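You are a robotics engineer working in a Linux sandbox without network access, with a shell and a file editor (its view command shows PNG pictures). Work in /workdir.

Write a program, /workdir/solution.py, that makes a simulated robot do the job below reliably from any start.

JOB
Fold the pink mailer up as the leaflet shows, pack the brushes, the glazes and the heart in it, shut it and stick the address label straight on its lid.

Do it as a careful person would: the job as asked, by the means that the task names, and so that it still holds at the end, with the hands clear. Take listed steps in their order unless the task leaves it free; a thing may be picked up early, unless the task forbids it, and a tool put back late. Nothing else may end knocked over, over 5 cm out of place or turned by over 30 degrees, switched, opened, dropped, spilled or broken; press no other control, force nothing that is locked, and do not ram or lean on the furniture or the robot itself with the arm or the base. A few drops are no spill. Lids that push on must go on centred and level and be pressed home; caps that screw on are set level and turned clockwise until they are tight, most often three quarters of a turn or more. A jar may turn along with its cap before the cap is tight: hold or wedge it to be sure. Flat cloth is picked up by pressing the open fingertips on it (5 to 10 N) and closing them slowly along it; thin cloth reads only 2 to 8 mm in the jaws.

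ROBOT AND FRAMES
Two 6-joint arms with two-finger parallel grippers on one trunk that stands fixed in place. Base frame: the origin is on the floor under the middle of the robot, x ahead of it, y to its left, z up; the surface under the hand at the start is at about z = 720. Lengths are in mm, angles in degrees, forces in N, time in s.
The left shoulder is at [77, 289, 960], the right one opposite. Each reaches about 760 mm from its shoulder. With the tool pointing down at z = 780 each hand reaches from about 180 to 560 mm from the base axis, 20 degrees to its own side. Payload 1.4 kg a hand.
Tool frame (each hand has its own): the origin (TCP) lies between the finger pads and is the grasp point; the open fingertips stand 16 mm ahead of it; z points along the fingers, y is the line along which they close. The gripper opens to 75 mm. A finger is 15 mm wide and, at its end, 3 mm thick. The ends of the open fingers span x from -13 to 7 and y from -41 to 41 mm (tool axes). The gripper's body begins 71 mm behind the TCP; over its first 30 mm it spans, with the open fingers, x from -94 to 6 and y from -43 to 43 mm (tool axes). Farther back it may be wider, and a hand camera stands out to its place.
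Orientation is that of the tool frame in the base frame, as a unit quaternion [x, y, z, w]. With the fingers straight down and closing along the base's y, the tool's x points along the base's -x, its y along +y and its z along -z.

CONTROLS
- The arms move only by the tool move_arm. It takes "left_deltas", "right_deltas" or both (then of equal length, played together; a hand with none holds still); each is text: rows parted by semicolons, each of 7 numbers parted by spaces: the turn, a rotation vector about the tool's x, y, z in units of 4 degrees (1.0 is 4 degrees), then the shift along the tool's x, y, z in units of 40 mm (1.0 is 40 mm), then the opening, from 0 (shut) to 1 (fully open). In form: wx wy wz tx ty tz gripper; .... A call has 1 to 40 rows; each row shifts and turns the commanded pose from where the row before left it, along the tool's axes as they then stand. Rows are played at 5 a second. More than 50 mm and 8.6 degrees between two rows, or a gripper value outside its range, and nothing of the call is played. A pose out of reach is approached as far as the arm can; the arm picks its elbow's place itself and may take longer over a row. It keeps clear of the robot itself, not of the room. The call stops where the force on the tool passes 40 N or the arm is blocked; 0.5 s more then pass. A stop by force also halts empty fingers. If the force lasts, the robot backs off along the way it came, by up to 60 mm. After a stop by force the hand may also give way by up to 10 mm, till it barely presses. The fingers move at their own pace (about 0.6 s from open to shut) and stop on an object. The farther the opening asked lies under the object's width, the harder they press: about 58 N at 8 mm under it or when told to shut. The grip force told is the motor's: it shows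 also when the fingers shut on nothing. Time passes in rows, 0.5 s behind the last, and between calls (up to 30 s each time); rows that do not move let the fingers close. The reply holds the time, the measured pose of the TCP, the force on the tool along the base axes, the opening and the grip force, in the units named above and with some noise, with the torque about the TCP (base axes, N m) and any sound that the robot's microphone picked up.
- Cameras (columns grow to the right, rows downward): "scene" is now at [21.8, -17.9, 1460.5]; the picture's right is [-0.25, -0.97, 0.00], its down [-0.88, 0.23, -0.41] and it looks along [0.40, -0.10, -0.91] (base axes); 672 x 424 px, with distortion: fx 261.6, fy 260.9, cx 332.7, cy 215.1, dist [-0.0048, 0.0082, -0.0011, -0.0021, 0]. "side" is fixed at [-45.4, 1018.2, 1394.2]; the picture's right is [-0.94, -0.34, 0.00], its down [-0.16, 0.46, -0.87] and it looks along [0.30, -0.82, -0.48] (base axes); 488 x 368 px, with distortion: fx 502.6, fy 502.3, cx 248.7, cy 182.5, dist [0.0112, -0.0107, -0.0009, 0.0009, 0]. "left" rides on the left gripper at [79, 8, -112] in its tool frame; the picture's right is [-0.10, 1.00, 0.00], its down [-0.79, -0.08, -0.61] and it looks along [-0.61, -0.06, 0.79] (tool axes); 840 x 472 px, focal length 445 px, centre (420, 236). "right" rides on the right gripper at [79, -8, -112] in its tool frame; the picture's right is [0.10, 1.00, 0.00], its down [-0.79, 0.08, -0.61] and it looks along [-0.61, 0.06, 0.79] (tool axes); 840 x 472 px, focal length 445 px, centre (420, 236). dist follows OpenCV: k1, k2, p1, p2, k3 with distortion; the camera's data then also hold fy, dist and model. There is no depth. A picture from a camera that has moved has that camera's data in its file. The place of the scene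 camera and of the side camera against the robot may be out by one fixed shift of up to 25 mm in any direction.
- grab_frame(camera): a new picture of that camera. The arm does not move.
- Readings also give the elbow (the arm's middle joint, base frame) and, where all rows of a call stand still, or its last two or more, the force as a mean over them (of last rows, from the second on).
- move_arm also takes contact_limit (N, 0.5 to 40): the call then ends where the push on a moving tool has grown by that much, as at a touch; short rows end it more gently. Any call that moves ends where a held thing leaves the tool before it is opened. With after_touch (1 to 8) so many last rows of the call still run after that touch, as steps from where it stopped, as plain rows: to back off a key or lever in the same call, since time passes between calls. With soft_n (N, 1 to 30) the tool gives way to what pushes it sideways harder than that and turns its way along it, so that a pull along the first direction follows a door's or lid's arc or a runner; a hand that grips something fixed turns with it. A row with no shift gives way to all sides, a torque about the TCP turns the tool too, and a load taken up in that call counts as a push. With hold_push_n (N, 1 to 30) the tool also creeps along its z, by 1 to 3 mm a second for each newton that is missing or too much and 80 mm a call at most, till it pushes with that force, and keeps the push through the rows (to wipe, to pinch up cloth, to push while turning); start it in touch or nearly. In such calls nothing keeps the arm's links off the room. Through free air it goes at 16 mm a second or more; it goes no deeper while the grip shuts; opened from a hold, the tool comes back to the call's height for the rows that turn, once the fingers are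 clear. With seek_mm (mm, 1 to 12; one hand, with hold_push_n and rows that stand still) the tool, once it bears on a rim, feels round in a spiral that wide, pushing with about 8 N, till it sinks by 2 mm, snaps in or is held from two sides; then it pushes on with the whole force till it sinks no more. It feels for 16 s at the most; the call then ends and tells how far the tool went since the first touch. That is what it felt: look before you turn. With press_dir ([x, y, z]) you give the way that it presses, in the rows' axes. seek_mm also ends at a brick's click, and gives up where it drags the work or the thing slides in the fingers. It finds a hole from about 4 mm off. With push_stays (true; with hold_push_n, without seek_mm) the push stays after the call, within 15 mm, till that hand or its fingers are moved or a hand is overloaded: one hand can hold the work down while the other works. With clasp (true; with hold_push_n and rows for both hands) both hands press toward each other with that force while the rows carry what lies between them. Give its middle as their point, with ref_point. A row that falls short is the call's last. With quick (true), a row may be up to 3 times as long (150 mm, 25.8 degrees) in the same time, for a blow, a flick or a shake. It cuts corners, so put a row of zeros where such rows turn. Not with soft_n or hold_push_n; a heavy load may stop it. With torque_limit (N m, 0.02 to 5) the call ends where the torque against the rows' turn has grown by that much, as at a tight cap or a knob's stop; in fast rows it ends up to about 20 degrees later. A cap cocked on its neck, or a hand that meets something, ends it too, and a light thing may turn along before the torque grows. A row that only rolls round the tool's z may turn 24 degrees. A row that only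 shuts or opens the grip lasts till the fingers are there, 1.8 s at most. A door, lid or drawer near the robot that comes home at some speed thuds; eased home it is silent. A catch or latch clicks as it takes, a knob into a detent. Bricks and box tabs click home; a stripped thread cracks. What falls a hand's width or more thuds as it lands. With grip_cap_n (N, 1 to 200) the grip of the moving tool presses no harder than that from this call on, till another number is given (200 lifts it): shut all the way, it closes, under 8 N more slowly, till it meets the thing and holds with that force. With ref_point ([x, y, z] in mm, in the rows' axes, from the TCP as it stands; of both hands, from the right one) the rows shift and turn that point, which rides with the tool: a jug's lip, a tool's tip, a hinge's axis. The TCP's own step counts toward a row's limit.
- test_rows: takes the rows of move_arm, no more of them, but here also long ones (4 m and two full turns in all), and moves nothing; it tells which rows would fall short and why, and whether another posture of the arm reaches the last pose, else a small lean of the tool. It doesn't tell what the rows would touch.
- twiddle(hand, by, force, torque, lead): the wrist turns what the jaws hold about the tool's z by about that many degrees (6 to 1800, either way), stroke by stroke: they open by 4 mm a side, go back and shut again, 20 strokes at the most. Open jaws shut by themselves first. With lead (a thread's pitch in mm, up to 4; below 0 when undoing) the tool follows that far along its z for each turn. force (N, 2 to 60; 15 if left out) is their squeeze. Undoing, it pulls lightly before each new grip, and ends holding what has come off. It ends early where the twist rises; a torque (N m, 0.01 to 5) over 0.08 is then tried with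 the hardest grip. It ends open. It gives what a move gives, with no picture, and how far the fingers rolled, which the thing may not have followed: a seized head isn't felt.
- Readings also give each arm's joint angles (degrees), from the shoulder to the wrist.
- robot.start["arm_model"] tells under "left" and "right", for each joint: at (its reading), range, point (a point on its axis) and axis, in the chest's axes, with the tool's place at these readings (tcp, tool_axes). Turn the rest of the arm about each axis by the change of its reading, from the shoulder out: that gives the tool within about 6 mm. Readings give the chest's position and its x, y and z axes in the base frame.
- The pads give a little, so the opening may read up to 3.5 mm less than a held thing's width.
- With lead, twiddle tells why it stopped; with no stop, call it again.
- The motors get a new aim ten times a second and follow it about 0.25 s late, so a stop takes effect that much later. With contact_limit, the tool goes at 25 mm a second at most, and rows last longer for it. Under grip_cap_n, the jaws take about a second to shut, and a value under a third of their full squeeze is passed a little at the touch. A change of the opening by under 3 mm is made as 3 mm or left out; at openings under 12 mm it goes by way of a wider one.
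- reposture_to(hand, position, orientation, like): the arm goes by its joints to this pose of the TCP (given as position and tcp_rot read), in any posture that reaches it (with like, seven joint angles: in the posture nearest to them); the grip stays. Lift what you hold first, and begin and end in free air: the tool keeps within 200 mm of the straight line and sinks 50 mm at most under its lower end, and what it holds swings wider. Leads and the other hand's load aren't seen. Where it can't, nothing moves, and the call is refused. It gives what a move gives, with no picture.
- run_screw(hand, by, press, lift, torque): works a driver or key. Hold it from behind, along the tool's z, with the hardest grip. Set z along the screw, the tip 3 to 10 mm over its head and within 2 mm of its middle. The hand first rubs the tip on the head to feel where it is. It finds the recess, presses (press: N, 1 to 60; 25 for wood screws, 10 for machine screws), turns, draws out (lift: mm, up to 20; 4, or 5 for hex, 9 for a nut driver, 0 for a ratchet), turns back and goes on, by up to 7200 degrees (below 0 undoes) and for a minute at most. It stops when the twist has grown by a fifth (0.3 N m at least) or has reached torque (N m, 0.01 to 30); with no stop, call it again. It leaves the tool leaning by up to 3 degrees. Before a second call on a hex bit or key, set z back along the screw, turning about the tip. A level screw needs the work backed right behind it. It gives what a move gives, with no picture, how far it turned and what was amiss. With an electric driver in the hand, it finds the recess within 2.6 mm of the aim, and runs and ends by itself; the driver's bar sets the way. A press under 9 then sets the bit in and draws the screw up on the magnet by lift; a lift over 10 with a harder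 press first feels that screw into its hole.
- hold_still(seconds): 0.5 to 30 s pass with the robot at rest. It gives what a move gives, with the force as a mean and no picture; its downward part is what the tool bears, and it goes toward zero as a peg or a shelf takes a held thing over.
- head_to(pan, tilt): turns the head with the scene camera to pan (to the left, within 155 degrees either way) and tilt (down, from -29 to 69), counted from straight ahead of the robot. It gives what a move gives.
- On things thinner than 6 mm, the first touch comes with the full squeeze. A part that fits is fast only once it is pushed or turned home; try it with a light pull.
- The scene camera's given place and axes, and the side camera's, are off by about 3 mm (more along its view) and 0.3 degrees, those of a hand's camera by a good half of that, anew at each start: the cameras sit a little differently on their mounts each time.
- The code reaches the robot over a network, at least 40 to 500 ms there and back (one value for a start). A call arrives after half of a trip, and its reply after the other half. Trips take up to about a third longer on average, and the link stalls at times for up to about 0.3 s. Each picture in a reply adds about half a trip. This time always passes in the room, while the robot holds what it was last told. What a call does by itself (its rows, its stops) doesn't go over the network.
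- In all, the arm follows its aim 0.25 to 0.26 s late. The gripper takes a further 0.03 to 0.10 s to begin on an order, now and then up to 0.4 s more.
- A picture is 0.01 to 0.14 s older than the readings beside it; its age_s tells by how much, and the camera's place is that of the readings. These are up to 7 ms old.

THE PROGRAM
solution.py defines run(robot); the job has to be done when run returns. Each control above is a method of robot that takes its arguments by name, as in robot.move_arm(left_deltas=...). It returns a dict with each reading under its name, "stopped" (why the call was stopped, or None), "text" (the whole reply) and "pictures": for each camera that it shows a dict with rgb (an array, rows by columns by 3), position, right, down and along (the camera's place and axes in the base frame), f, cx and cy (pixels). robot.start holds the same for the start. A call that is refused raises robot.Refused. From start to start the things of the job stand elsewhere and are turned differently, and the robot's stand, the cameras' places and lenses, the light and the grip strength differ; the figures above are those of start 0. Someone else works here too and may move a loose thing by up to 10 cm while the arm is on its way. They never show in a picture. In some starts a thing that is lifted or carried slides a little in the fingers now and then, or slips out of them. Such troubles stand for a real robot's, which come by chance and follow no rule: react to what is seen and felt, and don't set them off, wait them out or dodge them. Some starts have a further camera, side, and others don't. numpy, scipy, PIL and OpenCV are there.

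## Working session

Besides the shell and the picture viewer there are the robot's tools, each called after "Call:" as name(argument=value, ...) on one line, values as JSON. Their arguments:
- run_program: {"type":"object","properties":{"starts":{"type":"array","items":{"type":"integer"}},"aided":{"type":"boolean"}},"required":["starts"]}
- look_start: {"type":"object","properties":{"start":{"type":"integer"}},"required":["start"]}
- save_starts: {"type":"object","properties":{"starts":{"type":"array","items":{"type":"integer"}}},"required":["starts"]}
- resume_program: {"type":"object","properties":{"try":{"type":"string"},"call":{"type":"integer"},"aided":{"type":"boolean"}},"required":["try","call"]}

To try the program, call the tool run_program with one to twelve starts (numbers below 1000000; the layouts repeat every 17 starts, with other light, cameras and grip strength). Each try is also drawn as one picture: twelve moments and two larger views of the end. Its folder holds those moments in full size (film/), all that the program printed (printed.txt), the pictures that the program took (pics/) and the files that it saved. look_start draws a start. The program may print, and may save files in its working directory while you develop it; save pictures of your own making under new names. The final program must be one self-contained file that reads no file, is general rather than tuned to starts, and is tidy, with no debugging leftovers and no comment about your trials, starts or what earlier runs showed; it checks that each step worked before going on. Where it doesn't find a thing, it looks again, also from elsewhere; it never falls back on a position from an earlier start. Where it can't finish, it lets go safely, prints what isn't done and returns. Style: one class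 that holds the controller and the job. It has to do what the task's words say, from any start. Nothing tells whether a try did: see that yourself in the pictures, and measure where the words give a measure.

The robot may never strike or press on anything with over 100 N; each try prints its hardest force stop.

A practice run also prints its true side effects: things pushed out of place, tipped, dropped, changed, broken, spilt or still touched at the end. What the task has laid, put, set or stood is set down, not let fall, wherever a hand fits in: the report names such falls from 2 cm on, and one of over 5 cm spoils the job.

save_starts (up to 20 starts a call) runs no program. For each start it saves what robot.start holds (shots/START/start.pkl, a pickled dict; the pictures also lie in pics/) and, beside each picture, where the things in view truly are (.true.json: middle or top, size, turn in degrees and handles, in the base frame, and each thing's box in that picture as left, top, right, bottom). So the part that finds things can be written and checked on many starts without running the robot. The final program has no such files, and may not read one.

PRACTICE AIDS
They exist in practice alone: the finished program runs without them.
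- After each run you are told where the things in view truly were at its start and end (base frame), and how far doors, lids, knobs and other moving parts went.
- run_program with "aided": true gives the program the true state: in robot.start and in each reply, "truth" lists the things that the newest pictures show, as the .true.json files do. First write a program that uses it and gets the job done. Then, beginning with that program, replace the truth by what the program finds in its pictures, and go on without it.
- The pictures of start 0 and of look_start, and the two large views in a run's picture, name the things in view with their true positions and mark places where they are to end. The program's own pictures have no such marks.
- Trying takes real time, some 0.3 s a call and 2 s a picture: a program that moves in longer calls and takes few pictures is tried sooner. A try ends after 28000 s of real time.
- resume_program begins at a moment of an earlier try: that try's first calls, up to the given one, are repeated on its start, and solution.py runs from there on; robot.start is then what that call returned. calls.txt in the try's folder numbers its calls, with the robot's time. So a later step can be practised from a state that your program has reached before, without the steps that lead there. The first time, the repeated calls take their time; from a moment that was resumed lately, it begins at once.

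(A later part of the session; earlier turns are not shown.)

```bash
cd /workdir; cat dev/c3_move.py dev/c4_plan.py
```

```text
    # ------------------------------------------------------------ motion

    def resync(self, hand):
        """Takes the place where the arm stands as its aim."""
        arm = self.arms[hand]
        arm.command, arm.goal, arm.aim = arm.read, self.tool(hand), arm.q.copy()
        arm.trim, arm.drag, arm.push, arm.bearing = np.zeros(6), np.zeros(6), np.zeros(3), np.array([1.5, 0, TIP])

    def realign(self, hand):
        """In free air a hand stands where it is told to: if it does not, a stop has shifted the commanded pose."""
        arm = self.arms[hand]
        if np.linalg.norm(apply(self.chain(hand, arm.aim)[0], [0, 0, TIP]) - apply(arm.read, [0, 0, TIP])) > 9:
            self.note('realign', hand, self.miss(hand))
            arm.command, arm.aim, arm.trim = self.chain(hand, arm.q + arm.drag * FRICTION)[0], arm.q, np.zeros(6)
            self.drive({hand: [self.joints_for(hand, arm.goal)[0]]}, pushes={hand: np.zeros(3)}, firm=False)

    def command_for(self, hand, q, push):
        """The pose to command so that the joints come to q and the fingertips push with a force."""
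        arm = self.arms[hand]
        arm.drag = np.clip(arm.drag + (q - arm.aim) * 4, -1, 1)
        arm.aim, arm.push = q, push
        T, points, axes = self.chain(hand, q)
        torque = (np.cross(apply(T, arm.bearing) - points, push) * axes).sum(1) / 1000
        return self.chain(hand, q + arm.trim + arm.drag * FRICTION + np.degrees(torque / STIFFNESS))[0]

    def drive(self, aims, grips=None, pushes=None, ramp=False, **options):
        """Leads the arms through lists of joint angles; all begin and end together."""
        count = max(max(len(qs), int(np.linalg.norm((pushes or {}).get(hand, 0) - self.arms[hand].push) / 3.5) * (hand in (pushes or {})))
                    for hand, qs in aims.items())
        commands, openings = {}, {}
        for hand, qs in aims.items():
            arm = self.arms[hand]
            qs = np.array([arm.aim, *qs])
            qs = np.array([np.interp(np.linspace(0, 1, count + 1), np.linspace(0, 1, len(qs)), q) for q in qs.T]).T
            push = np.linspace(arm.push, (pushes or {}).get(hand, arm.push), count + 1)
            commands[hand] = [self.command_for(hand, q, force) for q, force in zip(qs[1:], push[1:])]
            grip = (grips or {}).get(hand, arm.grip)
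            openings[hand], arm.grip = np.linspace(arm.grip if ramp else grip, grip, count + 1)[1:], grip
        rows = {hand: [] for hand in aims}
        for k in range(count):
            parts = max(len(between(self.arms[hand].command, commands[hand][k], 45, 8)) for hand in aims)
            for hand in aims:
                arm = self.arms[hand]
                for part in range(parts, 0, -1):
                    command = blend(arm.command, commands[hand][k], 1 / part)
                    D, arm.command = inverse(arm.command) @ command, command
                    row = (*rotvec(D[:3, :3]) / 4, *D[:3, 3] / 40, openings[hand][k])
                    rows[hand].append(' '.join(f'{v:.5f}' for v in row))
        return all(self.send({hand: r[k:k + 40] for hand, r in rows.items()}, **options)
                   for k in range(0, len(next(iter(rows.values()))), 40))

    def send(self, rows, firm=True, **options):
        self.take(self.robot.move_arm(**{hand + '_deltas': '; '.join(r) for hand, r in rows.items()}, **options))
        text = self.reply['text']
        self.clicks += text.count('click')
        short = np.array(re.findall(r'short by ([\d.]+) mm and ([\d.]+) deg', text), float).reshape(-1, 2)
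        if not (self.reply['stopped'] or (short > (8, 6)).any() or 'would meet' in text):
            return True
        self.apart = min(self.apart + 12 * ('the other arm' in text), 66)
        for hand in rows:
            self.resync(hand)
        if firm and 'left the tool' not in text:
            raise Failed('an arm was stopped: ' + str(self.reply['stopped'] or 'out of reach'))
        return False

    def play(self, paths, grips=None, pushes=None, step=15.0, swing=4.0, **options):
        """Leads hands straight from pose to pose."""
        aims = {}
        for hand, path in paths.items():
            goals = [self.arms[hand].goal]
            for T in path:
                goals += between(goals[-1], T, step, swing)
            aims[hand], margins = zip(*[self.joints_for(hand, T) for T in goals[1:]])
            if min(margins) < -6:
                raise Failed(f'the {hand} arm cannot reach {goals[-1][:3, 3].round()}')
            aims[hand] = np.clip(aims[hand], *(self.arms[hand].limits + [1.5, -1.5]).T)
        for hand, path in paths.items():
            self.arms[hand].goal = path[-1]
        return self.drive(aims, grips, pushes, **options)

    def move(self, hand, *path, opening=None, push=None, **options):
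        """Moves one hand. Where card that springs out of the jaws cuts the move short, it is taken up again."""
        arm = self.arms[hand]
        path, push = path or [arm.goal], np.array(arm.push if push is None else push, float)
        for _ in range(4):
            if self.play({hand: path}, None if opening is None else {hand: opening / 75}, {hand: push}, **options):
                return True
            if 'left the tool' not in self.reply['text']:
                break
            path = path[-1:]
        return False

    def miss(self, hand):
        """How far the fingertips are from their goal, in the mailer's axes."""
        return self.box()[:3, :3].T @ (apply(self.tool(hand), [0, 0, TIP]) - apply(self.arms[hand].goal, [0, 0, TIP]))

    def settle(self, *hands, within=1.0, tries=3):
        """Takes out what friction, sag and light loads leave between the hands and their goals."""
        for _ in range(tries):
            aims = {}
            for hand in hands:
                arm = self.arms[hand]
                if np.linalg.norm(self.miss(hand)) > within:
                    arm.aim = self.joints_for(hand, arm.goal)[0]
                    short = arm.aim - arm.q
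                    turned = (np.abs(short) > 0.12) & (short * arm.drag < 0)
                    arm.trim = np.clip(arm.trim + np.where(turned, 0, short), -2.5, 2.5)
                    arm.drag = np.where(turned, np.sign(short), arm.drag)
                    aims[hand] = [arm.aim]
            if not aims:
                return
            self.drive(aims)

    # ------------------------------------------------------------ planning

    def balls(self, hand, q, opening):
        """Centres and radii of balls that cover a hand and its forearm, and their z in the tool's frame."""
        T, p, axes = self.chain(hand, q)
        shape = np.vstack([hand_shape(opening), self.arms[hand].cargo])
        centres = shape[:, :3] @ np.swapaxes(T[..., :3, :3], -1, -2) + T[..., None, :3, 3]
        motor = p[..., 4, :] - 40 * SIDE[hand] * axes[..., 4, :]
        arm = [p[..., 4, :], motor, *np.linspace(p[..., 3, :], p[..., 2, :], 6)]
        return (np.concatenate([centres, np.stack(arm, -2)], -2), np.r_[shape[:, 3], 36, 34, 42, 38, 38, 40, 44, 50],
                np.r_[shape[:, 2], np.full(len(arm), -200)])

    def true_joints(self, hand, T):
        """The joint angles that an arm without errors would need for true poses, and the margin left."""
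        errors = self.x[ERRORS[hand]]
        base, more = self.flaws(hand, errors, np.array([0, -5, -1, -0.5, 0, 0]))
        q, margin = self.solve(hand, inverse(base) @ T)
        limits = self.arms[hand].limits + more[:, None]
        return q, np.minimum(margin + 3, np.minimum(q - limits[:, 0], limits[:, 1] - q).min(-1))

    def occupied(self, hand, poses, opening):
        """Balls (x, y, z, radius) that cover a hand at true poses."""
        centres, radii, _ = self.balls(hand, self.true_joints(hand, np.array(poses))[0], opening)
        centres = apply(self.flaws(hand, self.x[ERRORS[hand]], np.zeros(6))[0], centres)
        return np.concatenate([np.c_[c, radii] for c in centres])

    def clearance(self, hand, q, opening, folds=None, touch=False, ignore=(), avoid=None):
        """How freely a hand stands at these joint angles: 0 is in touch, 1 and more is ample room.

        With `touch` the fingertips may touch the mailer ('card') or the table too ('all').
        `avoid` holds the balls of the other arm.
        """
        centres, radii, z = self.balls(hand, q, opening)
        centres = apply(self.flaws(hand, self.x[ERRORS[hand]], np.zeros(6))[0], centres)
        wanted = np.clip(2 + 0.11 * (TIP - z), 2 if touch else 5, 14)
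        gap = centres[..., 2] - TABLE
        box = (folds or {}).get('box', self.box())
        for name, T in panel_poses({**self.angles(), **(folds or {})}).items():
            if name not in ignore:
                HULLS[name].T = box @ T
                gap = np.minimum(gap, distance(HULLS[name], centres))
        if touch:
            gap[..., z > 5] = 99 if touch == 'all' else centres[..., z > 5, 2] - TABLE
        gap = np.minimum(gap, distance(PLATE, centres) - np.where((z < -40) & (z > -120), 15, 6))
        for name, solid in self.things.items():
            if name not in ignore and distance(solid, centres[:, 0]).min() < 550 - 250 * (name in GOODS):
                gap = np.minimum(gap, distance(solid, centres))
        if avoid is None:
            other = OTHER[hand]
            avoid = self.occupied(other, [self.arms[other].goal], self.arms[other].grip * 75)
        near = np.flatnonzero(((avoid[:, :3] + avoid[:, 3:] + 95 > centres.min((0, 1)))
                               & (avoid[:, :3] - avoid[:, 3:] - 95 < centres.max((0, 1)))).all(1))
        for part in np.array_split(near, 1 + len(near) // 100) if len(near) else ():
            gaps = cdist(centres.reshape(-1, 3), avoid[part, :3]) - avoid[part, 3]
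            gap = np.minimum(gap, gaps.min(1).reshape(gap.shape) - self.apart)
        return ((gap - radii) / wanted).min(-1)

    def choose(self, hand, plan, ranges, stages, merit=None, avoid=None, jumps=None):
        """The values for which a plan's poses are in reach and have the most room.

        `plan` turns values into one pose for each stage. A range is (lowest, preferred, highest).
        A stage holds the arguments of `clearance`. `merit` rates values on the same scale as room.
        """
        low, liked, high = np.array(ranges, float).T
        span = np.maximum(high - low, 1e-6)
        values = low + span * self.random.random((100 * len(low), len(low)))
        values[0] = liked
        kept = []
        for spread in np.geomspace(0.2, 0.015, 2 * len(low)):
            q, margin = self.true_joints(hand, np.array([plan(*v) for v in values]))
            jump = np.abs(np.diff(q, axis=1))[:, jumps or slice(None)].max((1, 2), initial=0)
            room = np.minimum(margin.min(1) / 8, (100 - jump) / 8)
            if merit:
                room = np.minimum(room, [merit(*v) for v in values])
            worth = np.argsort(-room)[:150]
            room[np.setdiff1d(np.arange(len(room)), worth)] = -99
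            for k, stage in enumerate(stages):
                room[worth] = np.minimum(room[worth], self.clearance(hand, q[worth, k], avoid=avoid, **stage))
            score = np.minimum(room, 1 + 0.03 * np.minimum(room, 3)) - 0.8 * (((values - liked) / span) ** 2).sum(1)
            kept = sorted(kept + list(zip(score, room, values.tolist())), reverse=True)[:5]
            values = np.array([v for _, _, v in kept]).repeat(12, 0)
            values = np.clip(values + spread * span * self.random.normal(size=values.shape), low, high)
        self.chosen(hand, plan, stages, avoid, *kept[0][1:])
        if kept[0][1] < self.least:
            raise Failed(f'there is no room for the {hand} hand')
        self.room = min(self.room, kept[0][1])
        return kept[0][2]

    def route(self, hand, T, opening):
        """Joint angles along a clear way to a pose. Where it begins or ends close to something, it soon gains room."""
        arm = self.arms[hand]

        def steps(poses):
            qs, margins = self.true_joints(hand, np.array(poses))
            way = [qs[:1]]
            for a, b in zip(qs, qs[1:]):
                way.append(np.linspace(a, b, 2 + int(np.abs((b - a) * [1, 1, 1, 0.6, 0.5, 0.3]).max() / 1.5))[1:])
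            return np.concatenate(way), margins[1:-1].min(initial=99)

        def room(qs):
            rooms, early = self.clearance(hand, qs, opening), min(len(qs) - 1, 6)
            rooms[:early] = np.minimum(rooms[:early], self.clearance(hand, qs[:early], arm.grip * 75))
            return rooms

        def routes():
            yield []
            for lift in (40, 90, 160):
                up = pose([0, 0, lift])
                yield from ([up @ T], [up @ arm.goal], [up @ arm.goal, up @ T])
            back = pose([0, 0, -50])
            for via in ([], [self.rest_pose(hand)]):
                yield from (via + [T @ back], [arm.goal @ back] + via, [arm.goal @ back] + via + [T @ back])
            for _ in range(120):
                a, b = (nudge(np.r_[self.random.normal(0, 45, 3), self.random.normal(0, 8, 3)]) for _ in 'ab')
                up = pose([0, 0, self.random.uniform(0, 120)])
                yield [up @ arm.goal @ a, up @ T @ b]

        first, last = room(self.true_joints(hand, np.array([arm.goal, T]))[0]) - 0.1
        best = (-99, -99, None)
        for via in routes():
            qs, margin = steps([arm.goal, *via, T])
            if margin > 4:
                rooms, gain = room(qs), 0.07 * np.arange(len(qs))
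                wanted = np.minimum(np.minimum(first + gain, last + gain[::-1]), 0.9)
                best = max(best, ((rooms - wanted).min(), rooms.min(), qs), key=lambda found: found[0])
                if best[0] >= 0:
                    break
        if best[1] < min(0.1, first, last):
            raise Failed(f'there is no clear way for the {hand} hand')
        return best[2]

    def go(self, hand, T, opening=None):
        """Takes a hand to a true pose by a way that is clear; wider of the other arm, if the robot refuses to pass it."""
        arm, base = self.arms[hand], self.flaws(hand, self.x[ERRORS[hand]], np.zeros(6))[0]
        opening = arm.grip * 75 if opening is None else opening
        self.realign(hand)
        for _ in range(4):
            goals = base @ self.chain(hand, self.route(hand, T, opening)[2:-1:2])[0]
            arm.goal, arm.trim = T, arm.trim * 0.5
            if self.drive({hand: [self.joints_for(hand, G)[0] for G in (*goals, T)]}, {hand: opening / 75}, firm=False):
                return self.realign(hand)
            if 'the other arm' not in self.reply['text']:
                break
        raise Failed(f'the {hand} arm was stopped on its way')

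    @staticmethod
    def rest_pose(hand):
        return pose([290, -SIDE[hand] * 470, 985], DOWN)

    def rest(self, *hands):
        for hand in hands:
            if np.abs(difference(self.arms[hand].goal, self.rest_pose(hand))).max() > 20:
                self.go(hand, self.rest_pose(hand))

    def look(self, hand, point, way, far=(120, 160, 280), slack=25):
        """A picture of a point by a hand's camera, taken about along a direction."""
        heading, lean = np.degrees(np.arctan2(way[1], way[0])), np.degrees(np.arctan2(np.hypot(*way[:2]), -way[2]))

        def plan(heading, lean, roll, far):
            return [pose(point, rz(heading) @ tilted(lean, 0, 0) @ rz(roll)) @ pose([0, 0, -far], ry(25)) @ pose([-79, 0, 112])]

        ranges = [heading + np.array([-slack, 0, slack]), lean + np.array([-slack, 0, slack]), (-180, 0, 180), far]
        self.go(hand, plan(*self.choose(hand, plan, ranges, [dict(opening=75)]))[0], 75)
        return self.shot(hand)

    def look_down(self, hand, point, far=(190, 240, 320)):
        """A picture of a point from above, and a little from the side of the hand's shoulder."""
        way = unit((point - self.arms[hand].base) * [1, 1, 0])
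        return self.look(hand, point, 0.3 * way - [0, 0, 1], far, 30)

    def refit(self, cam, creases):
        """Fits the estimate to a picture, after checking the angles of these creases. Returns whether it fits."""
        self.loosen(3, 1.5)
        x, P = self.x.copy(), self.P.copy()
        found = self.track(cam) or (cam.name == 'scene' and self.search_mailer(cam, 45) and self.track(cam))
        for _ in range(3):
            if not sum(self.gauge(cam, name) for name in creases):
                break
            gauged = {name: self.angles()[name] for name in creases}
            self.x[BOX.stop:], self.P = x[BOX.stop:], P.copy()
            self.x[BOX] = self.x[BOX] if cam.name == 'scene' else x[BOX]
            self.loosen(5, 2)
            self.expect(gauged, 6)
            found = self.track(cam)
        return found

    def rethink(self, cam, creases):
        """Seeks the mailer anew, at any turn and with any angle of its large panels. Returns whether the best fit will do."""
        x, P = self.x, self.P
        fits = [(self.misfit(cam) - 0.04, x, P)]
        guesses = [{name: angle} for name in ('back', 'lid') if name in creases for angle in np.linspace(*SPANS[name], 7)]
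        for guess in ({}, *guesses):
            self.x, self.P = x.copy(), P.copy()
            self.expect(guess, 10)
            if self.search_mailer(cam, 45 if guess else 180) and self.refit(cam, creases):
                fits.append((self.misfit(cam), self.x, self.P))
        misfit, self.x, self.P = min(fits, key=lambda fit: fit[0])
        self.note('rethought', ['%.2f' % fit[0] for fit in fits])
        return misfit < 0.25

    def watch(self, *creases):
        """Finds the mailer anew from the head, and checks the angles of these creases."""
        for pan in (0, 15, -15):
            if pan:
                self.take(self.robot.head_to(pan=pan, tilt=62))
            cam = self.shot('scene')
            if (self.refit(cam, creases) and self.misfit(cam) < 0.15) or self.rethink(cam, creases):
                self.say('watched')
                return cam
        raise Failed('the mailer is not to be seen')

    def survey(self):
        """Finds the blank, measures the errors of both arms against it, and finds the other things."""
        self.play({hand: [self.rest_pose(hand)] for hand in HANDS}, step=40, swing=7)
        self.take(self.robot.head_to(pan=0, tilt=62))
        self.x[BOX] = 400, 0, -90
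        self.search_mailer(self.shot('scene'), 180)
        self.loosen(25, 2)
        self.watch()
        for hand in HANDS:
            for swing, lean, roll, back in ((0, 15, 0, 170), (-25, 35, 50, 180), (25, 35, -50, 180), (0, 5, 0, 130)):
                centre = apply(self.box(), [0, 30, 0])
                heading = np.degrees(np.arctan2(*(centre - self.arms[hand].base)[1::-1]))

                def plan(lean, back):
                    return [pose(centre, rz(heading + swing) @ tilted(lean, 0, 0) @ rz(roll)) @ pose([0, 0, -back])]

                with suppress(Failed):
                    values = self.choose(hand, plan, [(0, lean, 65), (120, back, 300)], [dict(opening=75)])
                    self.go(hand, plan(*values)[0], 75)
                    if self.track(self.shot(hand)):
                        continue
                self.withdraw(hand)
                self.watch()
            self.rest(hand)
        for pan in (0, 20, -20):
            self.take(self.robot.head_to(pan=pan, tilt=62))
            if self.find_things(self.watch()):
                return
        raise Failed('the goods, the label or the leaflet are not to be seen')

    # ------------------------------------------------------------ giving each step a place
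    # A step is a generator: it plans, yields, and then acts. So it can be planned for any place of the mailer.

    def rehearse(self, step, place, least):
        """Plans a step as if the mailer stood at a place. Returns the room in it, or -9 if that is under `least`."""
        here, goals = self.x[BOX].copy(), {hand: arm.goal for hand, arm in self.arms.items()}
        motion, self.x[BOX], self.room, self.least = self.box(place) @ inverse(self.box()), place, 9.0, least
        try:
            if self.carrier:
                arm = self.arms[self.carrier]
                arm.goal = motion @ arm.goal
                if np.abs(place - here).max() > 0:
                    self.choose(self.carrier, lambda _: [arm.goal], [(0, 0, 0)], [dict(opening=CARD, ignore=PANELS)])
            next(step)
            return self.room
        except Failed:
            return -9.0
        finally:
            self.x[BOX], self.least = here, 0.1
            for hand, arm in self.arms.items():
                arm.goal = goals[hand]

    def free_ways(self, hands, wish):
        """Ways along which the mailer can be slid, each with a hand; the most promising ones come first."""
        liked, scales, spots = WISHES[wish]
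        here, poses = self.x[BOX].copy(), panel_poses(self.angles())
        rim = np.concatenate([apply(poses[name], RIMS[name][0][::3]) for name in PANELS])
        solids = [solid for name, solid in self.things.items() if name != 'label']

        def gap(place):
            T = self.box(place)
            return min(apply(T, [(-98, -59, 0), (98, -59, 0)])[:, 0].min() - self.edge + 8,
                       *[distance(solid, apply(T, rim)).min() for solid in solids])

        found = []
        for place in self.random.uniform((320, -260, -140), (500, 120, -45), (5000, 3)):
            for hand in hands:
                best = liked if hand == 'left' else (*liked[:2], -180 - liked[2])
                cost = (((place - best) / scales) ** 2).sum() + (((place - here) / (300, 300, 90)) ** 2).sum()
                points = apply(self.box(place), [(SIDE[hand] * X, Y, 70) for X, Y, _, _ in spots])
                short = np.maximum([spot[2] for spot in spots] - points[:, 0], 0)
                shoulders = [self.arms[hand if spot[0] > 0 else OTHER[hand]].base for spot in spots]
                far = np.linalg.norm((points - shoulders)[:, :2], axis=1) - [spot[3] for spot in spots]
                tight = 70 - np.min([distance(solid, points) for solid in solids], 0)
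                cost += (short ** 2 + np.maximum(far, 0) ** 2 + np.maximum(tight, 0) ** 2).sum() / 15 ** 2
                if wish == 'front':
                    cost += max(self.edge + 12 - apply(self.box(place), [SIDE[hand] * 55, -130, 0])[0], 0) ** 2 / 9
                found.append((cost, hand, place))
        given, narrowest = [], min(gap(here) - 1, 4)
        for _, hand, place in sorted(found, key=lambda entry: entry[0]):
            spacing = np.array([22, 40, 8]) * (1 + len(given) / 20)
            if all(hand != h or np.abs((place - p) / spacing).max() > 1 for h, p in given) and gap(place) > 9:
                for detour in (0, 40, 80):
                    way = np.linspace(here, place, 4) - np.outer((0, 1, 1, 0), (detour, 0, 0))
                    if all(gap(passed) > narrowest for passed in (*way[1:3], *(way[1:] + way[:-1]) / 2)):
                        given.append((hand, place))
                        yield hand, way
                        break

    def perform(self, make_step, hands, wish, enough=0.65):
        """Does a step with one of these hands, after sliding the mailer to a better place if it is cramped."""
        here, best = self.x[BOX].copy(), SimpleNamespace(room=0.1, step=None)
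        elsewhere = self.free_ways(hands, wish) if self.handles() else ()
        for k, (hand, way) in enumerate(chain([(hand, [here]) for hand in hands], islice(elsewhere, 26))):
            step, least = make_step(hand), best.room + 0.1 * (best.step is not None)
            room, drag = self.rehearse(step, way[-1], least), None
            if room > 0 and len(way) > 1:
                drag = next((d for d in (self.drag(way, *handle) for handle in self.handles())
                             if self.rehearse(d, here, 0.4) > 0), None)
            self.note('rehearsed', wish, hand, way[-1], '%.2f' % room, drag is not None)
            if room > 0 and (drag or len(way) == 1):
                best = SimpleNamespace(room=room, step=step, hand=hand, place=way[-1], drag=drag)
            if best.room >= enough - 0.04 * max(k - 4, 0):
                break
        if best.step is None:
            raise Failed('there is no place on the table that leaves room for the hands')
        if best.drag:
            self.planned = self.box()
            next(best.drag, None)
            if np.abs((self.x[BOX] - best.place) / (12, 12, 5)).max() > 1:
                raise Failed('the mailer did not follow')
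        self.planned = self.box(best.place)
        next(best.step, None)
        self.apart = APART

    def shifted(self, path):
        """Planned poses, carried over to where the mailer is now."""
        return [self.box() @ inverse(self.planned) @ T for T in path]

    def approach(self, hand, path, opening):
        """Goes to the first pose of a planned path, and corrects the path by what the hand's camera sees there."""
        self.go(hand, self.shifted(path)[0], opening)
        self.loosen(1, 0.4)
        shift = slice(ERRORS[hand].start + 6, ERRORS[hand].start + 8)
        self.P[shift, shift] += 0.5 * np.eye(2)
        if not self.track(self.shot(hand)):
            raise Failed('the mailer is not where it was')
        return self.shifted(path)
```

```bash
cd /workdir; cat dev/c5_fold.py
```

```text
    # ------------------------------------------------------------ folding

    def crease(self, name, folds=None):
        """The true frame of a crease, as it is fixed in the parent panel."""
        return self.box() @ panel_poses({**self.angles(), **(folds or {})})[PANELS[name][0]] @ crease_frame(name)

    @staticmethod
    def straddle(grip, inset, roll, opening):
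        """The pose with one fingertip on the card, `inset` inside a crease, and the other one out over the panel."""
        R = ry(grip.lean) @ DOWN @ rz(180 * (grip.flip > 0))
        lowest = min(apply(pose(R=R), [(7, 0, TIP), (-4, 0, TIP)]), key=lambda p: p[2])
        foot = [grip.along, -inset, CARD / 2 + 2.5 * np.sin(np.radians(roll))]
        return grip.frame @ pose(foot, rx(roll)) @ pose(np.array([0, opening / 2, 0]) - lowest, R)

    def pry_grip(self, hand, name):
        """Where along a crease, and how tilted, a hand can pry a panel up."""
        corners = apply(inverse(crease_frame(name)), [(*p, 0) for p in PANELS[name][3]])
        width = corners[:, 1].max()
        edge = corners[corners[:, 1] > width - 0.5, 0]
        ends = (edge.min() + 12, edge.max() - 12)
        if name == 'front':
            ends = (25, ends[1]) if hand == 'left' else (ends[0], -25)
        frame = self.crease(name)

        def grip(along, lean, flip, roll):
            return SimpleNamespace(hand=hand, name=name, frame=frame, width=width, along=along, lean=lean, flip=flip, roll=roll)

        def plan(*values):
            g = grip(*values)
            poses = [self.straddle(g, 5, roll, 75) for roll in (0, g.roll / 2, g.roll)]
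            return [pose([0, 0, 65]) @ poses[0], *poses]

        def merit(along, *_):
            return (apply(frame, [along, width + 8, 0])[0] - self.edge) / 8

        own = [name] + [child for child in CREASES if PANELS[child][0] == name]
        ranges = [(ends[0], np.mean(ends), ends[1]), (-40, 0, 40), (-1, 0, 1), (38 if name == 'front' else 32, 44, 44)]
        return grip(*self.choose(hand, plan, ranges, [dict(opening=75, touch='all', ignore=own)] * 4, merit))

    def finger(self, grip, which):
        """Where the pinning (1) or the working (-1) fingertip is, in the frame of the crease."""
        y = which * (1 if grip.flip > 0 else -1) * self.arms[grip.hand].opening / 2
        return apply(inverse(grip.frame) @ self.tool(grip.hand), [1.5, y, TIP])

    def rock(self, grip, inset, rolls, gap, load=1.0, lift=0.0, **options):
        """Rolls the hand about the pinning fingertip. `load` is how far toward that finger the push bears."""
        self.arms[grip.hand].bearing = np.array([1.5, (1 if grip.flip > 0 else -1) * gap / 2 * load, TIP])
        path = [pose([0, 0, lift]) @ self.straddle(grip, inset, roll, gap) for roll in np.linspace(*rolls, 5)[1:]]
        self.move(grip.hand, *path, **options)

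    def land(self, grip, inset, roll, gap):
        """Sets the pinning fingertip down lightly."""
        T = self.straddle(grip, inset, roll, gap)
        self.move(grip.hand, pose([0, 0, 5]) @ T, opening=gap, step=8, grip_cap_n=200)
        self.settle(grip.hand, tries=2)
        self.move(grip.hand, T, step=3)
        self.rock(grip, inset, (roll, roll), gap, 0, push=[0, 0, -4])

    def tip_up(self, grip, roll):
        """Rolls the hand, so that the working finger takes the edge along by friction. Returns whether it did."""
        arm = self.arms[grip.hand]
        gap, inset = arm.opening, -self.finger(grip, 1)[1]
        for further, pace in ((2, 0.35), (22, 2), (grip.roll, 4)):
            self.rock(grip, inset, (roll, further), gap, swing=pace)
            roll, held = further, arm.opening > 25 and (arm.squeeze > 2 or arm.opening > gap - 3)
            self.say('rolled', grip.hand)
            if not held:
                break
        else:
            self.take(self.robot.hold_still(seconds=1.5))
        self.rock(grip, inset, (roll, roll), 75, opening=75, push=[0, 0, 0])
        self.rock(grip, inset, (roll, 2), 75, lift=7)
        self.say('back', grip.hand)
        return held

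    def pry(self, grip):
        """Lifts a panel that lies flat; the working finger feels its way to the edge first."""
        gap = grip.width + (3 if 'inner' in grip.name else 9)
        inset = gap - grip.width - 5
        self.land(grip, inset, -2.5, gap)
        self.rock(grip, inset + 9, (-2.5, -2.5), gap, 0, push=-2.5 * grip.frame[:3, 1] - [0, 0, 4])
        self.rock(grip, -self.finger(grip, 1)[1], (-2.5, -2.5), gap, 0.4, push=grip.frame[:3, :3] @ [0, -7, -25])
        self.move(grip.hand, opening=0, grip_cap_n=13)
        self.say('shut', grip.hand)
        grip.frame = grip.frame @ pose([0, self.finger(grip, -1)[1] - grip.width, 0])
        return self.tip_up(grip, -2.5)

    def heave(self, grip):
        """Closes the jaws on a slanting panel. Returns True if it slides up; if it sticks, it is tipped up further."""
        arm = self.arms[grip.hand]
        self.land(grip, 8, 0, 75)
        self.rock(grip, 8, (0, 0), 75, push=[0, 0, -16])
        self.rock(grip, 8, (0, 0), 54, opening=44, ramp=True, step=2, grip_cap_n=10)
        self.move(grip.hand)
        self.say('heave', grip.hand)
        if arm.opening > 50:
            self.rock(grip, -self.finger(grip, 1)[1], (0, 0), arm.opening, opening=0, grip_cap_n=8)
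            self.tip_up(grip, 0)
            return False
        self.rock(grip, 8, (0, 4), 10, opening=10, ramp=True, step=2, grip_cap_n=20)
        self.take(self.robot.hold_still(seconds=2))
        self.say('upright', grip.hand)
        self.rock(grip, 8, (4, 2), 75, opening=75, ramp=True, step=4, firm=False)
        self.rock(grip, 8, (2, 2), 75, lift=7, push=[0, 0, 0])
        return True

    def start_fold(self, grip, steep=False):
        """Breaks a crease with one hand, so that the panel stands off the table, a little or steeply."""
        hand, arm, angle = grip.hand, self.arms[grip.hand], self.angles()[grip.name]
        self.approach(hand, [pose([0, 0, 65]) @ self.straddle(grip, 5, 0, 75)], 75)
        grip.frame = self.crease(grip.name)
        if angle < 9:
            angle = 16 if any(self.pry(grip) for _ in range(3)) else 4
        if steep and angle > 9:
            angle = 48 if any(self.heave(grip) for _ in range(4)) else 25
        arm.bearing = np.array([1.5, 0, TIP])
        self.move(hand, pose([0, 0, 60]) @ arm.goal, step=10, grip_cap_n=200)
        self.loosen(4, 1.5)
        self.expect({grip.name: angle}, 4)
        self.say('pried', hand)
        if angle < 9:
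            raise Failed(f'the {grip.name} does not come off the table')

    def lift_inner_wall(self, hand):
        grip = self.pry_grip(hand, hand + ' inner')
        yield
        self.start_fold(grip)
        self.rest(hand)

    def raise_front(self, hand):
        grip = self.pry_grip(hand, 'front')
        yield
        self.start_fold(grip, steep=True)
        self.rest(hand)
        self.watch('front')

    def overfold_front(self, hand):
        """Takes the front wall deep between the jaws and bends it inward as far as it goes."""
        frame = self.crease('front')

        def plan(along, lean, flip):
            T = self.standing(ry(lean) @ DOWN @ rz(180 * (flip > 0)), np.array([along, 0, 9]))
            aside = pose([0, 33, 0]) @ T
            return [frame @ pose([0, 0, 60]) @ aside, frame @ aside, *[frame @ pose(R=rx(a)) @ T for a in (0, 24, 49, 24, -10)]]

        stages = [dict(opening=75)] + [dict(opening=75, touch='card')]
        stages += [dict(opening=CARD, touch='card', folds={'front': 90 + a}, ignore=['front']) for a in (0, 24, 49, 24, -10)]
        path = plan(*self.choose(hand, plan, [(-65, -30 * SIDE[hand], 65), (-40, 0, 40), (-1, 0, 1)], stages))
        yield
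        path = self.approach(hand, path, 75)
        self.move(hand, path[1], step=8)
        self.settle(hand, tries=2)
        self.move(hand, path[2], opening=8, ramp=True, step=3)
        self.move(hand, opening=0)
        self.say('pinched', hand)
        if not 0.6 < self.arms[hand].opening < 6:
            raise Failed('the fingers missed the front wall')
        self.arms[hand].bearing = np.array([1.5, 0, -55])
        self.move(hand, *path[3:5], push=[0, 0, -11], swing=3)
        for _ in range(3):
            self.take(self.robot.hold_still(seconds=30))
        self.say('over', hand)
        self.move(hand, *path[5:], push=[0, 0, 0])
        self.arms[hand].bearing = np.array([1.5, 0, TIP])
        self.move(hand, opening=30, firm=False)
        self.move(hand, pose([0, 0, 70]) @ path[-1], step=10, firm=False)
        self.expect({'front': 77}, 4)
        self.rest(hand)
        self.watch('front')

    def floor_hold(self, hand, states, avoid, span, force=14, opening=60):
        """Plans how open fingers press the floor down, clear of the panels in these states and of the other hand."""
        def plan(x, y, heading, lean):
            T = self.standing(rz(heading) @ tilted(lean, 0, 0), apply(self.box(), [x, y, CARD]))
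            return [pose([0, 0, 30]) @ T] + [T] * len(states)

        s = SIDE[hand]
        ranges = [np.sort(np.multiply(span, s)), (-35, 0, 35), (-150, 50 * s, 150), (-45, 10, 55)]
        stages = [dict(opening=opening, folds=states[0])] + [dict(opening=opening, touch='all', folds=s) for s in states]
        path = plan(*self.choose(hand, plan, ranges, stages, avoid=avoid))
        return SimpleNamespace(hand=hand, path=path[:2], opening=opening, force=force)

    def wall_hold(self, hand, states, avoid):
        """Plans how shut fingertips hold the tray down on top of a side wall, out of the lid's way."""
        s = SIDE[hand]

        def plan(along, lean):
            T = self.box() @ pose([s * 95, along, 65.5], ry(s * lean) @ rz(90) @ DOWN) @ pose([-1.5, s * 1.5, -TIP])
            return [pose([0, 0, 30]) @ T] + [T] * len(states)

        stages = [dict(opening=0, touch='card')] + [dict(opening=0, touch='card', folds=s, ignore=WALL[hand]) for s in states]
        path = plan(*self.choose(hand, plan, [(-35, -10, 20), (28, 42, 58)], stages, avoid=avoid))
        return SimpleNamespace(hand=hand, path=path[:2], opening=0, force=11)

    def hold(self, holder):
        above, T = self.shifted(holder.path)
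        self.go(holder.hand, above, holder.opening)
        if holder.opening == 0:
            self.move(holder.hand, pose([0, 0, 4]) @ T, step=8)
            self.settle(holder.hand)
        self.move(holder.hand, T, step=6)
        self.move(holder.hand, push=[0, 0, -holder.force])
        self.say('holds', holder.hand)

    @staticmethod
    def standing(R, point):
        """The pose in which the lowest corner of the fingertips is on a point."""
        return pose(point - min(apply(pose(R=R), [(7, 0, TIP), (-4, 0, TIP)]), key=lambda p: p[2]), R)

    def let_go(self, hand):
        self.move(hand, push=[0, 0, 0])
        self.move(hand, pose([0, 0, 30]) @ self.arms[hand].goal, step=10)
        self.rest(hand)

    def contact(self, name, state, stretch, depth=16, upper=False):
        """Where a panel can be pushed: under a stretch of its edge, with the fingertips up to `depth` from it."""
        frame = self.box() @ panel_poses({**self.angles(), **state})[name]
        R = frame[:3, :3] @ crease_frame(name)[:3, :3]
        return SimpleNamespace(name=name, state=state, depth=depth, out=R[:, 1], way=R[:, 2] * (-1 if upper else 1),
                               ends=apply(frame, [(*p, CARD * upper) for p in stretch]))

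    @staticmethod
    def touching(contact, share, R):
        """The pose in which the shut fingers, turned by R, touch a panel at a contact."""
        p = (SHUT_TIP - [1.5, 0, TIP]) @ R.T
        out, high = p @ contact.out, p @ contact.way
        edge = [1 - share, share] @ contact.ends
        lag = 14 if contact.way[2] < 0.5 else np.clip(edge[2] - TABLE - 6, 3, 14)
        depth = out[high > lag].min(initial=contact.depth)
        tip = edge - depth * contact.out - high[out <= depth + 1e-6].max(initial=0) * contact.way
        return pose(tip - R @ [1.5, 0, TIP] - np.clip(10 - depth, 0, 5) * contact.out, R)

    @staticmethod
    def steepness(contact, R):
        """The angle at which the side of the shut fingers, turned by R, runs under the edge of a panel."""
        p = (SHUT_TIP - [1.5, 0, TIP]) @ R.T
        return np.degrees(np.arctan2((p @ contact.out)[p @ contact.way > 14].min(initial=99), 14))

    def push_path(self, hand, contacts, liked, lean):
        """The shut fingers push through these contacts and then give way again.

        `liked` are their first and last tilts. They must `lean` under a low panel, or its edge would lock on them.
        """
        angles = [contact.state[contact.name] for contact in contacts]
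        parts = np.interp(angles, (55, angles[-1]), (0, 1))

        def turns(twist, more, *tilts):
            return [tilted(*[1 - part, part] @ np.reshape(tilts, (2, 2)), twist + part * more) for part in parts]

        def plan(share, *values):
            poses = [self.touching(contact, share, R) for contact, R in zip(contacts, turns(*values))]
            near = pose(7 * contacts[0].out - contacts[0].way) @ poses[0]
            off = pose(-30 * contacts[-1].way) @ poses[-1]
            return [near @ pose([0, 0, -35]), near, *poses, off, off @ pose([0, 0, -35])]

        def merit(_, *values):
            return min([1 + (self.steepness(contact, R) - min(angle + lean, 50 + lean)) / 18
                        for contact, R, angle in zip(contacts, turns(*values), angles) if angle < 100], default=1)

        ranges = [(0, 0.5, 1), (-200, 30 * SIDE[hand], 200), (-90, 0, 90)]
        ranges += [(-65, v, 65) for x, y in liked for v in self.box()[:2, :2] @ [x, y]]
        stages = [dict(opening=0, touch='card', folds=c.state, ignore=[c.name]) for c in (*contacts[:1] * 2, *contacts, *contacts[-1:] * 2)]
        return plan(*self.choose(hand, plan, ranges, stages, merit))

    def fold_back_ear(self, hand):
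        """Pries a back ear up, and pushes it far over while the other hand holds the floor down."""
        s, name = SIDE[hand], hand + ' back ear'
        begun, stretch = self.angles()[name], [(s * 150, 76), (s * 150, 94)]
        grip = self.pry_grip(hand, name) if begun < 9 else None
        states = [{name: angle} for angle in (max(begun, 18), *[a for a in (35, 60, 90, 120, 145, 168) if a > begun + 8])]
        path = self.push_path(hand, [self.contact(name, state, stretch) for state in states], [(-35 * s, 0), (0, 0)], 12)
        holder = self.floor_hold(OTHER[hand], states[::2], self.occupied(hand, path, 0), (-20, 50, 70), 20)
        yield
        if grip:
            self.start_fold(grip)
        path = self.approach(hand, path, 0)
        self.hold(holder)
        self.move(hand, path[1], step=6)
        self.settle(hand, tries=1)
        self.say('near', hand)
        for state, T in zip(states, path[2:-2]):
            contact = self.contact(name, state, stretch)
            slope = np.degrees(np.arcsin(np.clip(-T[:3, 2] @ contact.out, -1, 1)))
< truncated lines 285-298 >
...d it through these states."""
        frames = [state.get('box', self.box()) @ panel_poses({**self.angles(), **state})[name] for state in ({}, *states)]

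        def plan(u, v, angle, flip, askew, tipped):
            pads = pose([u, v, CARD / 2], rz(angle) @ ry(90) @ rz(90 if flip > 0 else -90))
            tool = pose([2, 0, 10 - TIP])
            over = frames[0] @ pads @ nudge([0, 0, 0, tipped, 0, askew]) @ tool
            return [over @ pose([0, 0, -45]), over] + [frame @ pads @ tool for frame in frames[1:]]

        stages = [dict(opening=PINCH)] * 2 + [
            dict(opening=CARD, touch='card', folds=state, ignore=[name, *ignore]) for state in states]
        return plan(*self.choose(hand, plan, [*self.pads(hand, name), (-1, 0, 1), (-40, 0, 40), (-20, 0, 20)], stages))

    @staticmethod
    def pads(hand, name):
        """The ranges of place and direction, in the flat blank, in which the fingers can take a panel."""
        s = SIDE.get(name.split()[0], SIDE[hand])
        across, along, heading = {
            'back ear': ((133, 136, 139), (88, 96, 103), np.multiply((-30, 15, 70), s) + 90 + 90 * s),
            'front ear': ((130, 136, 140), (-108, -104, -100), (40, 90, 140)),
            'front': ((25, 45, 55), (-114, -110, -106), (50, 90, 130)),
            'flap': ((-20, 35, 58), (276, 282, 286), (-125, -90, -55))}[name.split(maxsplit=1)[-1]]
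        return np.sort(np.multiply(across, s)), along, np.sort(heading)

    def pinch(self, hand, name, path):
        """Takes a panel between the fingers, from the first pose of a path on."""
        self.move(hand, path[1], step=8)
        self.move(hand, path[2], opening=10, ramp=True, step=4, swing=6)
        self.settle(hand, tries=1)
        self.move(hand, opening=0)
        self.say('pinched', hand)
        if not 0.6 < self.arms[hand].opening < 6:
            raise Failed(f'the fingers missed the {name}')

    def unpinch(self, hand):
        self.move(hand, opening=24, push=[0, 0, 0], firm=False)
        self.move(hand, self.arms[hand].goal @ pose([0, 0, -45]), step=10, firm=False)

    def swing(self, hand, name, states, rests):
        """Bends a front ear or the flap far round by its faces, and back to about where it will rest."""
        path = self.pinch_path(hand, name, states, ['front'] * ('ear' in name))
        avoid = self.occupied(hand, path, PINCH)
        if name == 'flap':
            holder = self.wall_hold(OTHER[hand], states[::3], avoid)
        else:
            holder = self.floor_hold(OTHER[hand], states[::2], avoid, (0, 90, 160))
        yield
        path = self.approach(hand, path, PINCH)
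        self.hold(holder)
        self.unfinished.add(name)
        self.pinch(hand, name, path)
        for state, T in zip(states[1:], path[3:]):
            self.move(hand, T, step=8, swing=6)
            self.say('swing %d' % state[name], hand)
            if state[name] == max(other[name] for other in states):
                self.take(self.robot.hold_still(seconds=4 if name == 'flap' else 25))
                self.unfinished.discard(name)
        self.unpinch(hand)
        self.expect(rests, 5)
        self.rest(hand)
        self.let_go(holder.hand)
        self.watch(name)

    def fold_front_ear(self, hand):
        name, front = hand + ' front ear', self.angles()['front']
        angles = [a for a in (35, 70, 100, 130) if a > self.angles()[name] - 25]
        return self.swing(hand, name, [{name: a, 'front': max(front, 86)} for a in (*angles, 162, 125, 94)], {name: 94})

    def handles(self):
        """The hands, and the standing panels, by which the mailer can be dragged."""
        folds = self.angles()
        if self.carrier:
            return [(self.carrier, None)]
        if max(folds['left outer'], folds['right outer']) > 80:
            return [(hand, 'front') for hand in HANDS if folds['lid'] < 30]
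        return [(hand, side + ' back ear') for hand, side in (('right', 'right'), ('left', 'left'), ('right', 'left'), ('left', 'right'))
                if folds[side + ' back ear'] > 70]

    def drag(self, way, hand, name):
        """Slides the mailer along a way by a standing panel or, without one, by what the hand holds already."""
        arm, boxes = self.arms[hand], [self.box(place) for place in way]
        if name:
            path = self.pinch_path(hand, name, [{'box': box} for box in boxes])
        else:
            path = [box @ inverse(boxes[0]) @ arm.goal for box in boxes[:1] * 2 + boxes]
            self.choose(hand, lambda _: path[3:], [(0, 0, 0)], [dict(opening=CARD, ignore=PANELS)] * 3)
        yield
        push = arm.push
        if name:
            path = self.approach(hand, path, PINCH)
            self.pinch(hand, name, path)
        self.move(hand, push=[0, 0, 0])
        self.move(hand, *path[3:], step=10, swing=3)
        self.settle(hand)
        self.x[BOX] += way[-1] - way[0]
        self.say('dragged', hand)
        if name:
            self.unpinch(hand)
            self.rest(hand)
        else:
            self.move(hand, push=push)
        self.loosen(4, 2)
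        self.watch()

    def raise_back(self, hand, peak=88, rest=None):
        """Raises the back wall by one of its ears, lets it back to where it would rest, and keeps hold of that ear.

        At the most the wall goes a little short of upright, so that a side wall can pass in front of the lid's wing.
        """
        name, begun = hand + ' back ear', self.angles()['back']
        angles = [*np.linspace(begun, peak, 5), *[rest] * bool(rest)]
        path = self.pinch_path(hand, name, [{'back': angle, name: 92} for angle in angles])
        holder = self.floor_hold(OTHER[hand], [{}, {'back': 45}, {'back': 90}],
                                 self.occupied(hand, path + [self.arms[hand].goal], PINCH), (110, 150, 165), 10)
        yield self.occupied(hand, path[-1:], CARD)
        pinned, self.carrier = self.carrier, None
        if pinned:
            self.hold(holder)
            self.unpinch(hand)
            self.expect({'back': 26, name: 93}, 4)
        path = self.approach(hand, path, PINCH)
        if not pinned:
            self.hold(holder)
        self.pinch(hand, name, path)
        self.move(hand, *path[3:7], push=[0, 0, -2], step=6)
        self.say('raised', hand)
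        if rest:
            self.move(hand, path[5], path[7], step=6)
        self.expect({'back': rest or peak - 4, name: 92}, 3)
        self.carrier, self.arms[hand].retreat = hand, [] if rest else path[5:2:-1]
        self.let_go(holder.hand)
        self.watch('back')

    def astride(self, hand, along, height, lean, flip=-1):
        """The pose with one finger on each side of a rolled side wall, leaning toward the front."""
        s = SIDE[hand]
        R = ry(s * lean) @ DOWN @ rz(180 * (s * flip < 0))
        return self.crease(hand + ' outer') @ pose([-s * along, -3.5, height], R) @ pose([-1.5, 0, -TIP])

    def roll_plan(self, hand, avoid):
        """One finger curls a side wall over its ears; the other one then backs the outer wall.

        A wall that is curled already is stood up by the backing finger. Returns poses, openings and pushes.
        """
        outer, top, inner = WALL[hand][:3]
        frame, s, begun = self.crease(outer), SIDE[hand], [self.angles()[name] for name in (outer, top, inner)]
        curl, curled = np.maximum(CURL[:, :3], begun), sum(begun) > 115
        if curled:
            curl[:5, 0] = np.linspace(begun[0] - 4, 85, 5)
        states = [{outer: a, top: b, inner: c, 'back': 86} for a, b, c in curl]
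        contacts = [self.contact(inner, state, [(229.3 * s, 50 * s), (229.3 * s, -50 * s)]) for state in states]
        spots = [apply(inverse(frame), c.ends.mean(0) - (61 - reach) * c.out) for c, reach in zip(contacts, CURL[:, 3])]
        pushes = [c.way * across - c.out * along for c, (across, along) in zip(contacts, CURL[:, 5:])]
        pushes[0] = frame[:3, :3] @ [0, -1.5, -1.5]
        if curled:
            pushes[:5] = [-frame[:3, 1]] * 5

        def layout(first_along, lean, last_lean, roll, most):
            for k, (_, y, z) in enumerate(spots):
                wall = CARD / 2 + 38 / np.tan(np.radians(max(curl[k][0], 1)))
                tilt = min(most, np.degrees(np.arctan2(max(z - 42, 0), wall - y)))
                gap = min(75, (wall - y) / np.cos(np.radians(tilt)))
                if k < 5:
                    tilt = tilt if curled else np.interp(k, (0, 3), (roll, most))
                    gap = 72 if curled else gap if k == 4 else CURL[k, 4]
                R = rx(-tilt) @ ry(s * np.interp(k, (0, 5), (lean, last_lean))) @ DOWN @ rz(180 * (s > 0))
                along, across = -s * np.interp(k, (0, 4), (first_along, 26)), rx(-tilt)[:, 1] * gap
                tip = pose([along, y, z], R) @ pose([-1.5, 0, -TIP])
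                if curled and k < 5:
                    tip = pose(rx(curl[k][0]) @ [along, 40, -CARD / 2] - across, R) @ pose([-1.5, 0, -TIP])
                elif k < 3:
                    tip = inverse(frame) @ self.touching(contacts[k], 0.5 + along / 100, frame[:3, :3] @ R)
                yield frame @ pose(across / 2) @ tip, gap

        def plan(*values):
            poses = [T for T, _ in layout(*values)]
            if not curled:
                poses[0] = pose([0, 0, TABLE - apply(poses[0], SHUT_TIP)[:, 2].min()]) @ poses[0]
            near = pose(frame[:3, :3] @ ([0, 8, 0] if curled else [0, 17, 3])) @ poses[0]
            return [near @ pose([0, 0, -35]), near, *poses, self.astride(hand, 28, 10, 47)]

        gaps = np.where(curled & (np.arange(9) < 5), 72, CURL[:, 4])
        stages = [dict(opening=gaps[k], touch='card' if k else 'all', folds=states[k], ignore=WALL[hand]) for k in (0, 0, *range(9))]
        stages.append(dict(opening=13, touch='card', folds=states[-1], ignore=[*WALL[hand], 'front']))
        ranges = [(-10, 20, 30), (-30, 10, 45), (15, 38, 48), (15, 45, 52), (50, 58, 62)]
        values = self.choose(hand, plan, ranges, stages, avoid=avoid)
        return plan(*values), [gap for _, gap in layout(*values)], pushes, states

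    def roll(self, hand):
        """Rolls a side wall over its ears till its tabs click, while the other hand holds the back wall up or the floor down."""
        other, first = OTHER[hand], len(self.unrolled()) == 2
        raising = self.raise_back(other) if first else iter([None])
        planned, gaps, pushes, states = self.roll_plan(hand, next(raising))
        holder = None if first else self.floor_hold(other, states[::6], self.occupied(hand, planned, 50), (20, 50, 70), 16, 30)
        yield
        next(raising, None)
        path = self.approach(hand, planned, gaps[0])
        if holder:
            self.hold(holder)
        self.move(hand, path[1], step=6)
        self.settle(hand, tries=2)
        self.move(hand, pose([0, 0, -3]) @ path[1], push=pushes[0] * [0, 0, 1])
        for k, (gap, push) in enumerate(zip(gaps, pushes)):
            self.move(hand, path[2 + k], opening=gap * (k < 8), ramp=True, push=push, step=7, firm=False)
            self.say('roll %d' % k, hand)
            if k < 5 and np.linalg.norm(self.miss(hand)) > 20:
                break
            if k == 3:
                self.expect({name: states[k][name] for name in WALL[hand][:3]}, 10)
                if self.refit(self.shot('scene'), []):
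                    path = self.shifted(planned)
                self.say('refit')
            if first and k == 6:
                crease = self.crease('back')
                self.move(other, crease @ pose(R=rx(8)) @ inverse(crease) @ self.arms[other].goal, step=3)
                self.say('upright', other)
        self.take(self.robot.hold_still(seconds=0.5))
        self.say('squeezed', hand)
        if not (4 < self.arms[hand].opening < 22 and self.seat(hand)):
            self.expect({hand + ' outer': 45, hand + ' top': 30, hand + ' inner': 65}, 10)
            raise Failed(f'the tabs of the {hand} wall do not click')
        self.expect({name: 90 for name in WALL[hand]}, 1.5)
        self.expect({'front': 87, 'back': 87}, 1.5)
        self.arms[other].retreat = []
        self.withdraw(hand)
        if holder:
            self.let_go(other)
        self.recover()

    def withdraw(self, hand):
        """Takes a hand off whatever it holds or presses, and away. What it carries is set down first."""
        arm = self.arms[hand]
        if arm.retreat:
            self.move(hand, *arm.retreat, push=[0, 0, 0], step=6, firm=False)
            self.expect({'back': 40}, 5)
        if len(arm.cargo) and arm.opening > 15:
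            depth = apply(arm.goal, [0, 0, TIP])[2] - TABLE
            self.move(hand, pose([0, 0, -depth]) @ arm.goal, step=5, firm=False, contact_limit=8)
        self.move(hand, opening=min(75, arm.opening + 22), push=[0, 0, 0], firm=False, grip_cap_n=200)
        arm.bearing, arm.cargo, arm.retreat = np.array([1.5, 0, TIP]), np.zeros((0, 4)), []
        self.carrier = None if self.carrier == hand else self.carrier
        ways = [pose([0, 0, up]) @ arm.goal @ pose([0, 0, -back])
                for back, up in ((0, 0), (55, 0), (45, 30), (20, 55), (0, 70), (90, 0), (70, 50), (30, 90), (0, 120))]
        q, margin = self.true_joints(hand, np.array(ways))
        room = np.minimum(self.clearance(hand, q, arm.grip * 75), margin / 3)
        self.move(hand, ways[np.minimum(room, 1.5).argmax()], step=10, firm=False)
        self.rest(hand)

    def seat(self, hand):
        """Slides down over a rolled wall and presses its ridge with the body of the hand, till the tabs click.

        The tops of the ears lock under the ridge by friction, so the hand works them down by swaying from side to side.
        """
        arm, after = self.arms[hand], 5
        self.move(hand, opening=15, firm=False)
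        self.move(hand, self.astride(hand, 26, 22, 45), push=[0, 0, -6], step=4, swing=2, firm=False)
        self.say('mid', hand)
        self.move(hand, self.astride(hand, 28, 10, 47), step=3, firm=False)
        self.say('deep', hand)
        arm.bearing, clicks = np.array([6, 0, -55.0]), self.clicks
        self.move(hand, push=[0, 0, -14], firm=False)
        self.say('pressed', hand)
        for stroke in range(40):
            if stroke % 8 == 0 and self.clicks == clicks:
                down = arm.push[2] - np.clip(22 + stroke / 5 - arm.force[2], -5, 7)
                self.move(hand, opening=13, push=[0, 0, down], firm=False)
                self.move(hand, opening=0, grip_cap_n=200, firm=False)
                self.say('knead', hand)
            sway = self.box()[:3, 0] * 10 * (-1) ** stroke
            self.move(hand, push=sway + [0, 0, min(arm.push[2], -10)], grip_cap_n=10, firm=False)
            self.say('sway', hand)
            after -= self.clicks > clicks
            if after == 0:
                break
        self.move(hand, opening=13, push=arm.push * [0, 0, 1], grip_cap_n=200, firm=False)
        self.say('seated', hand)
        return self.clicks > clicks
```

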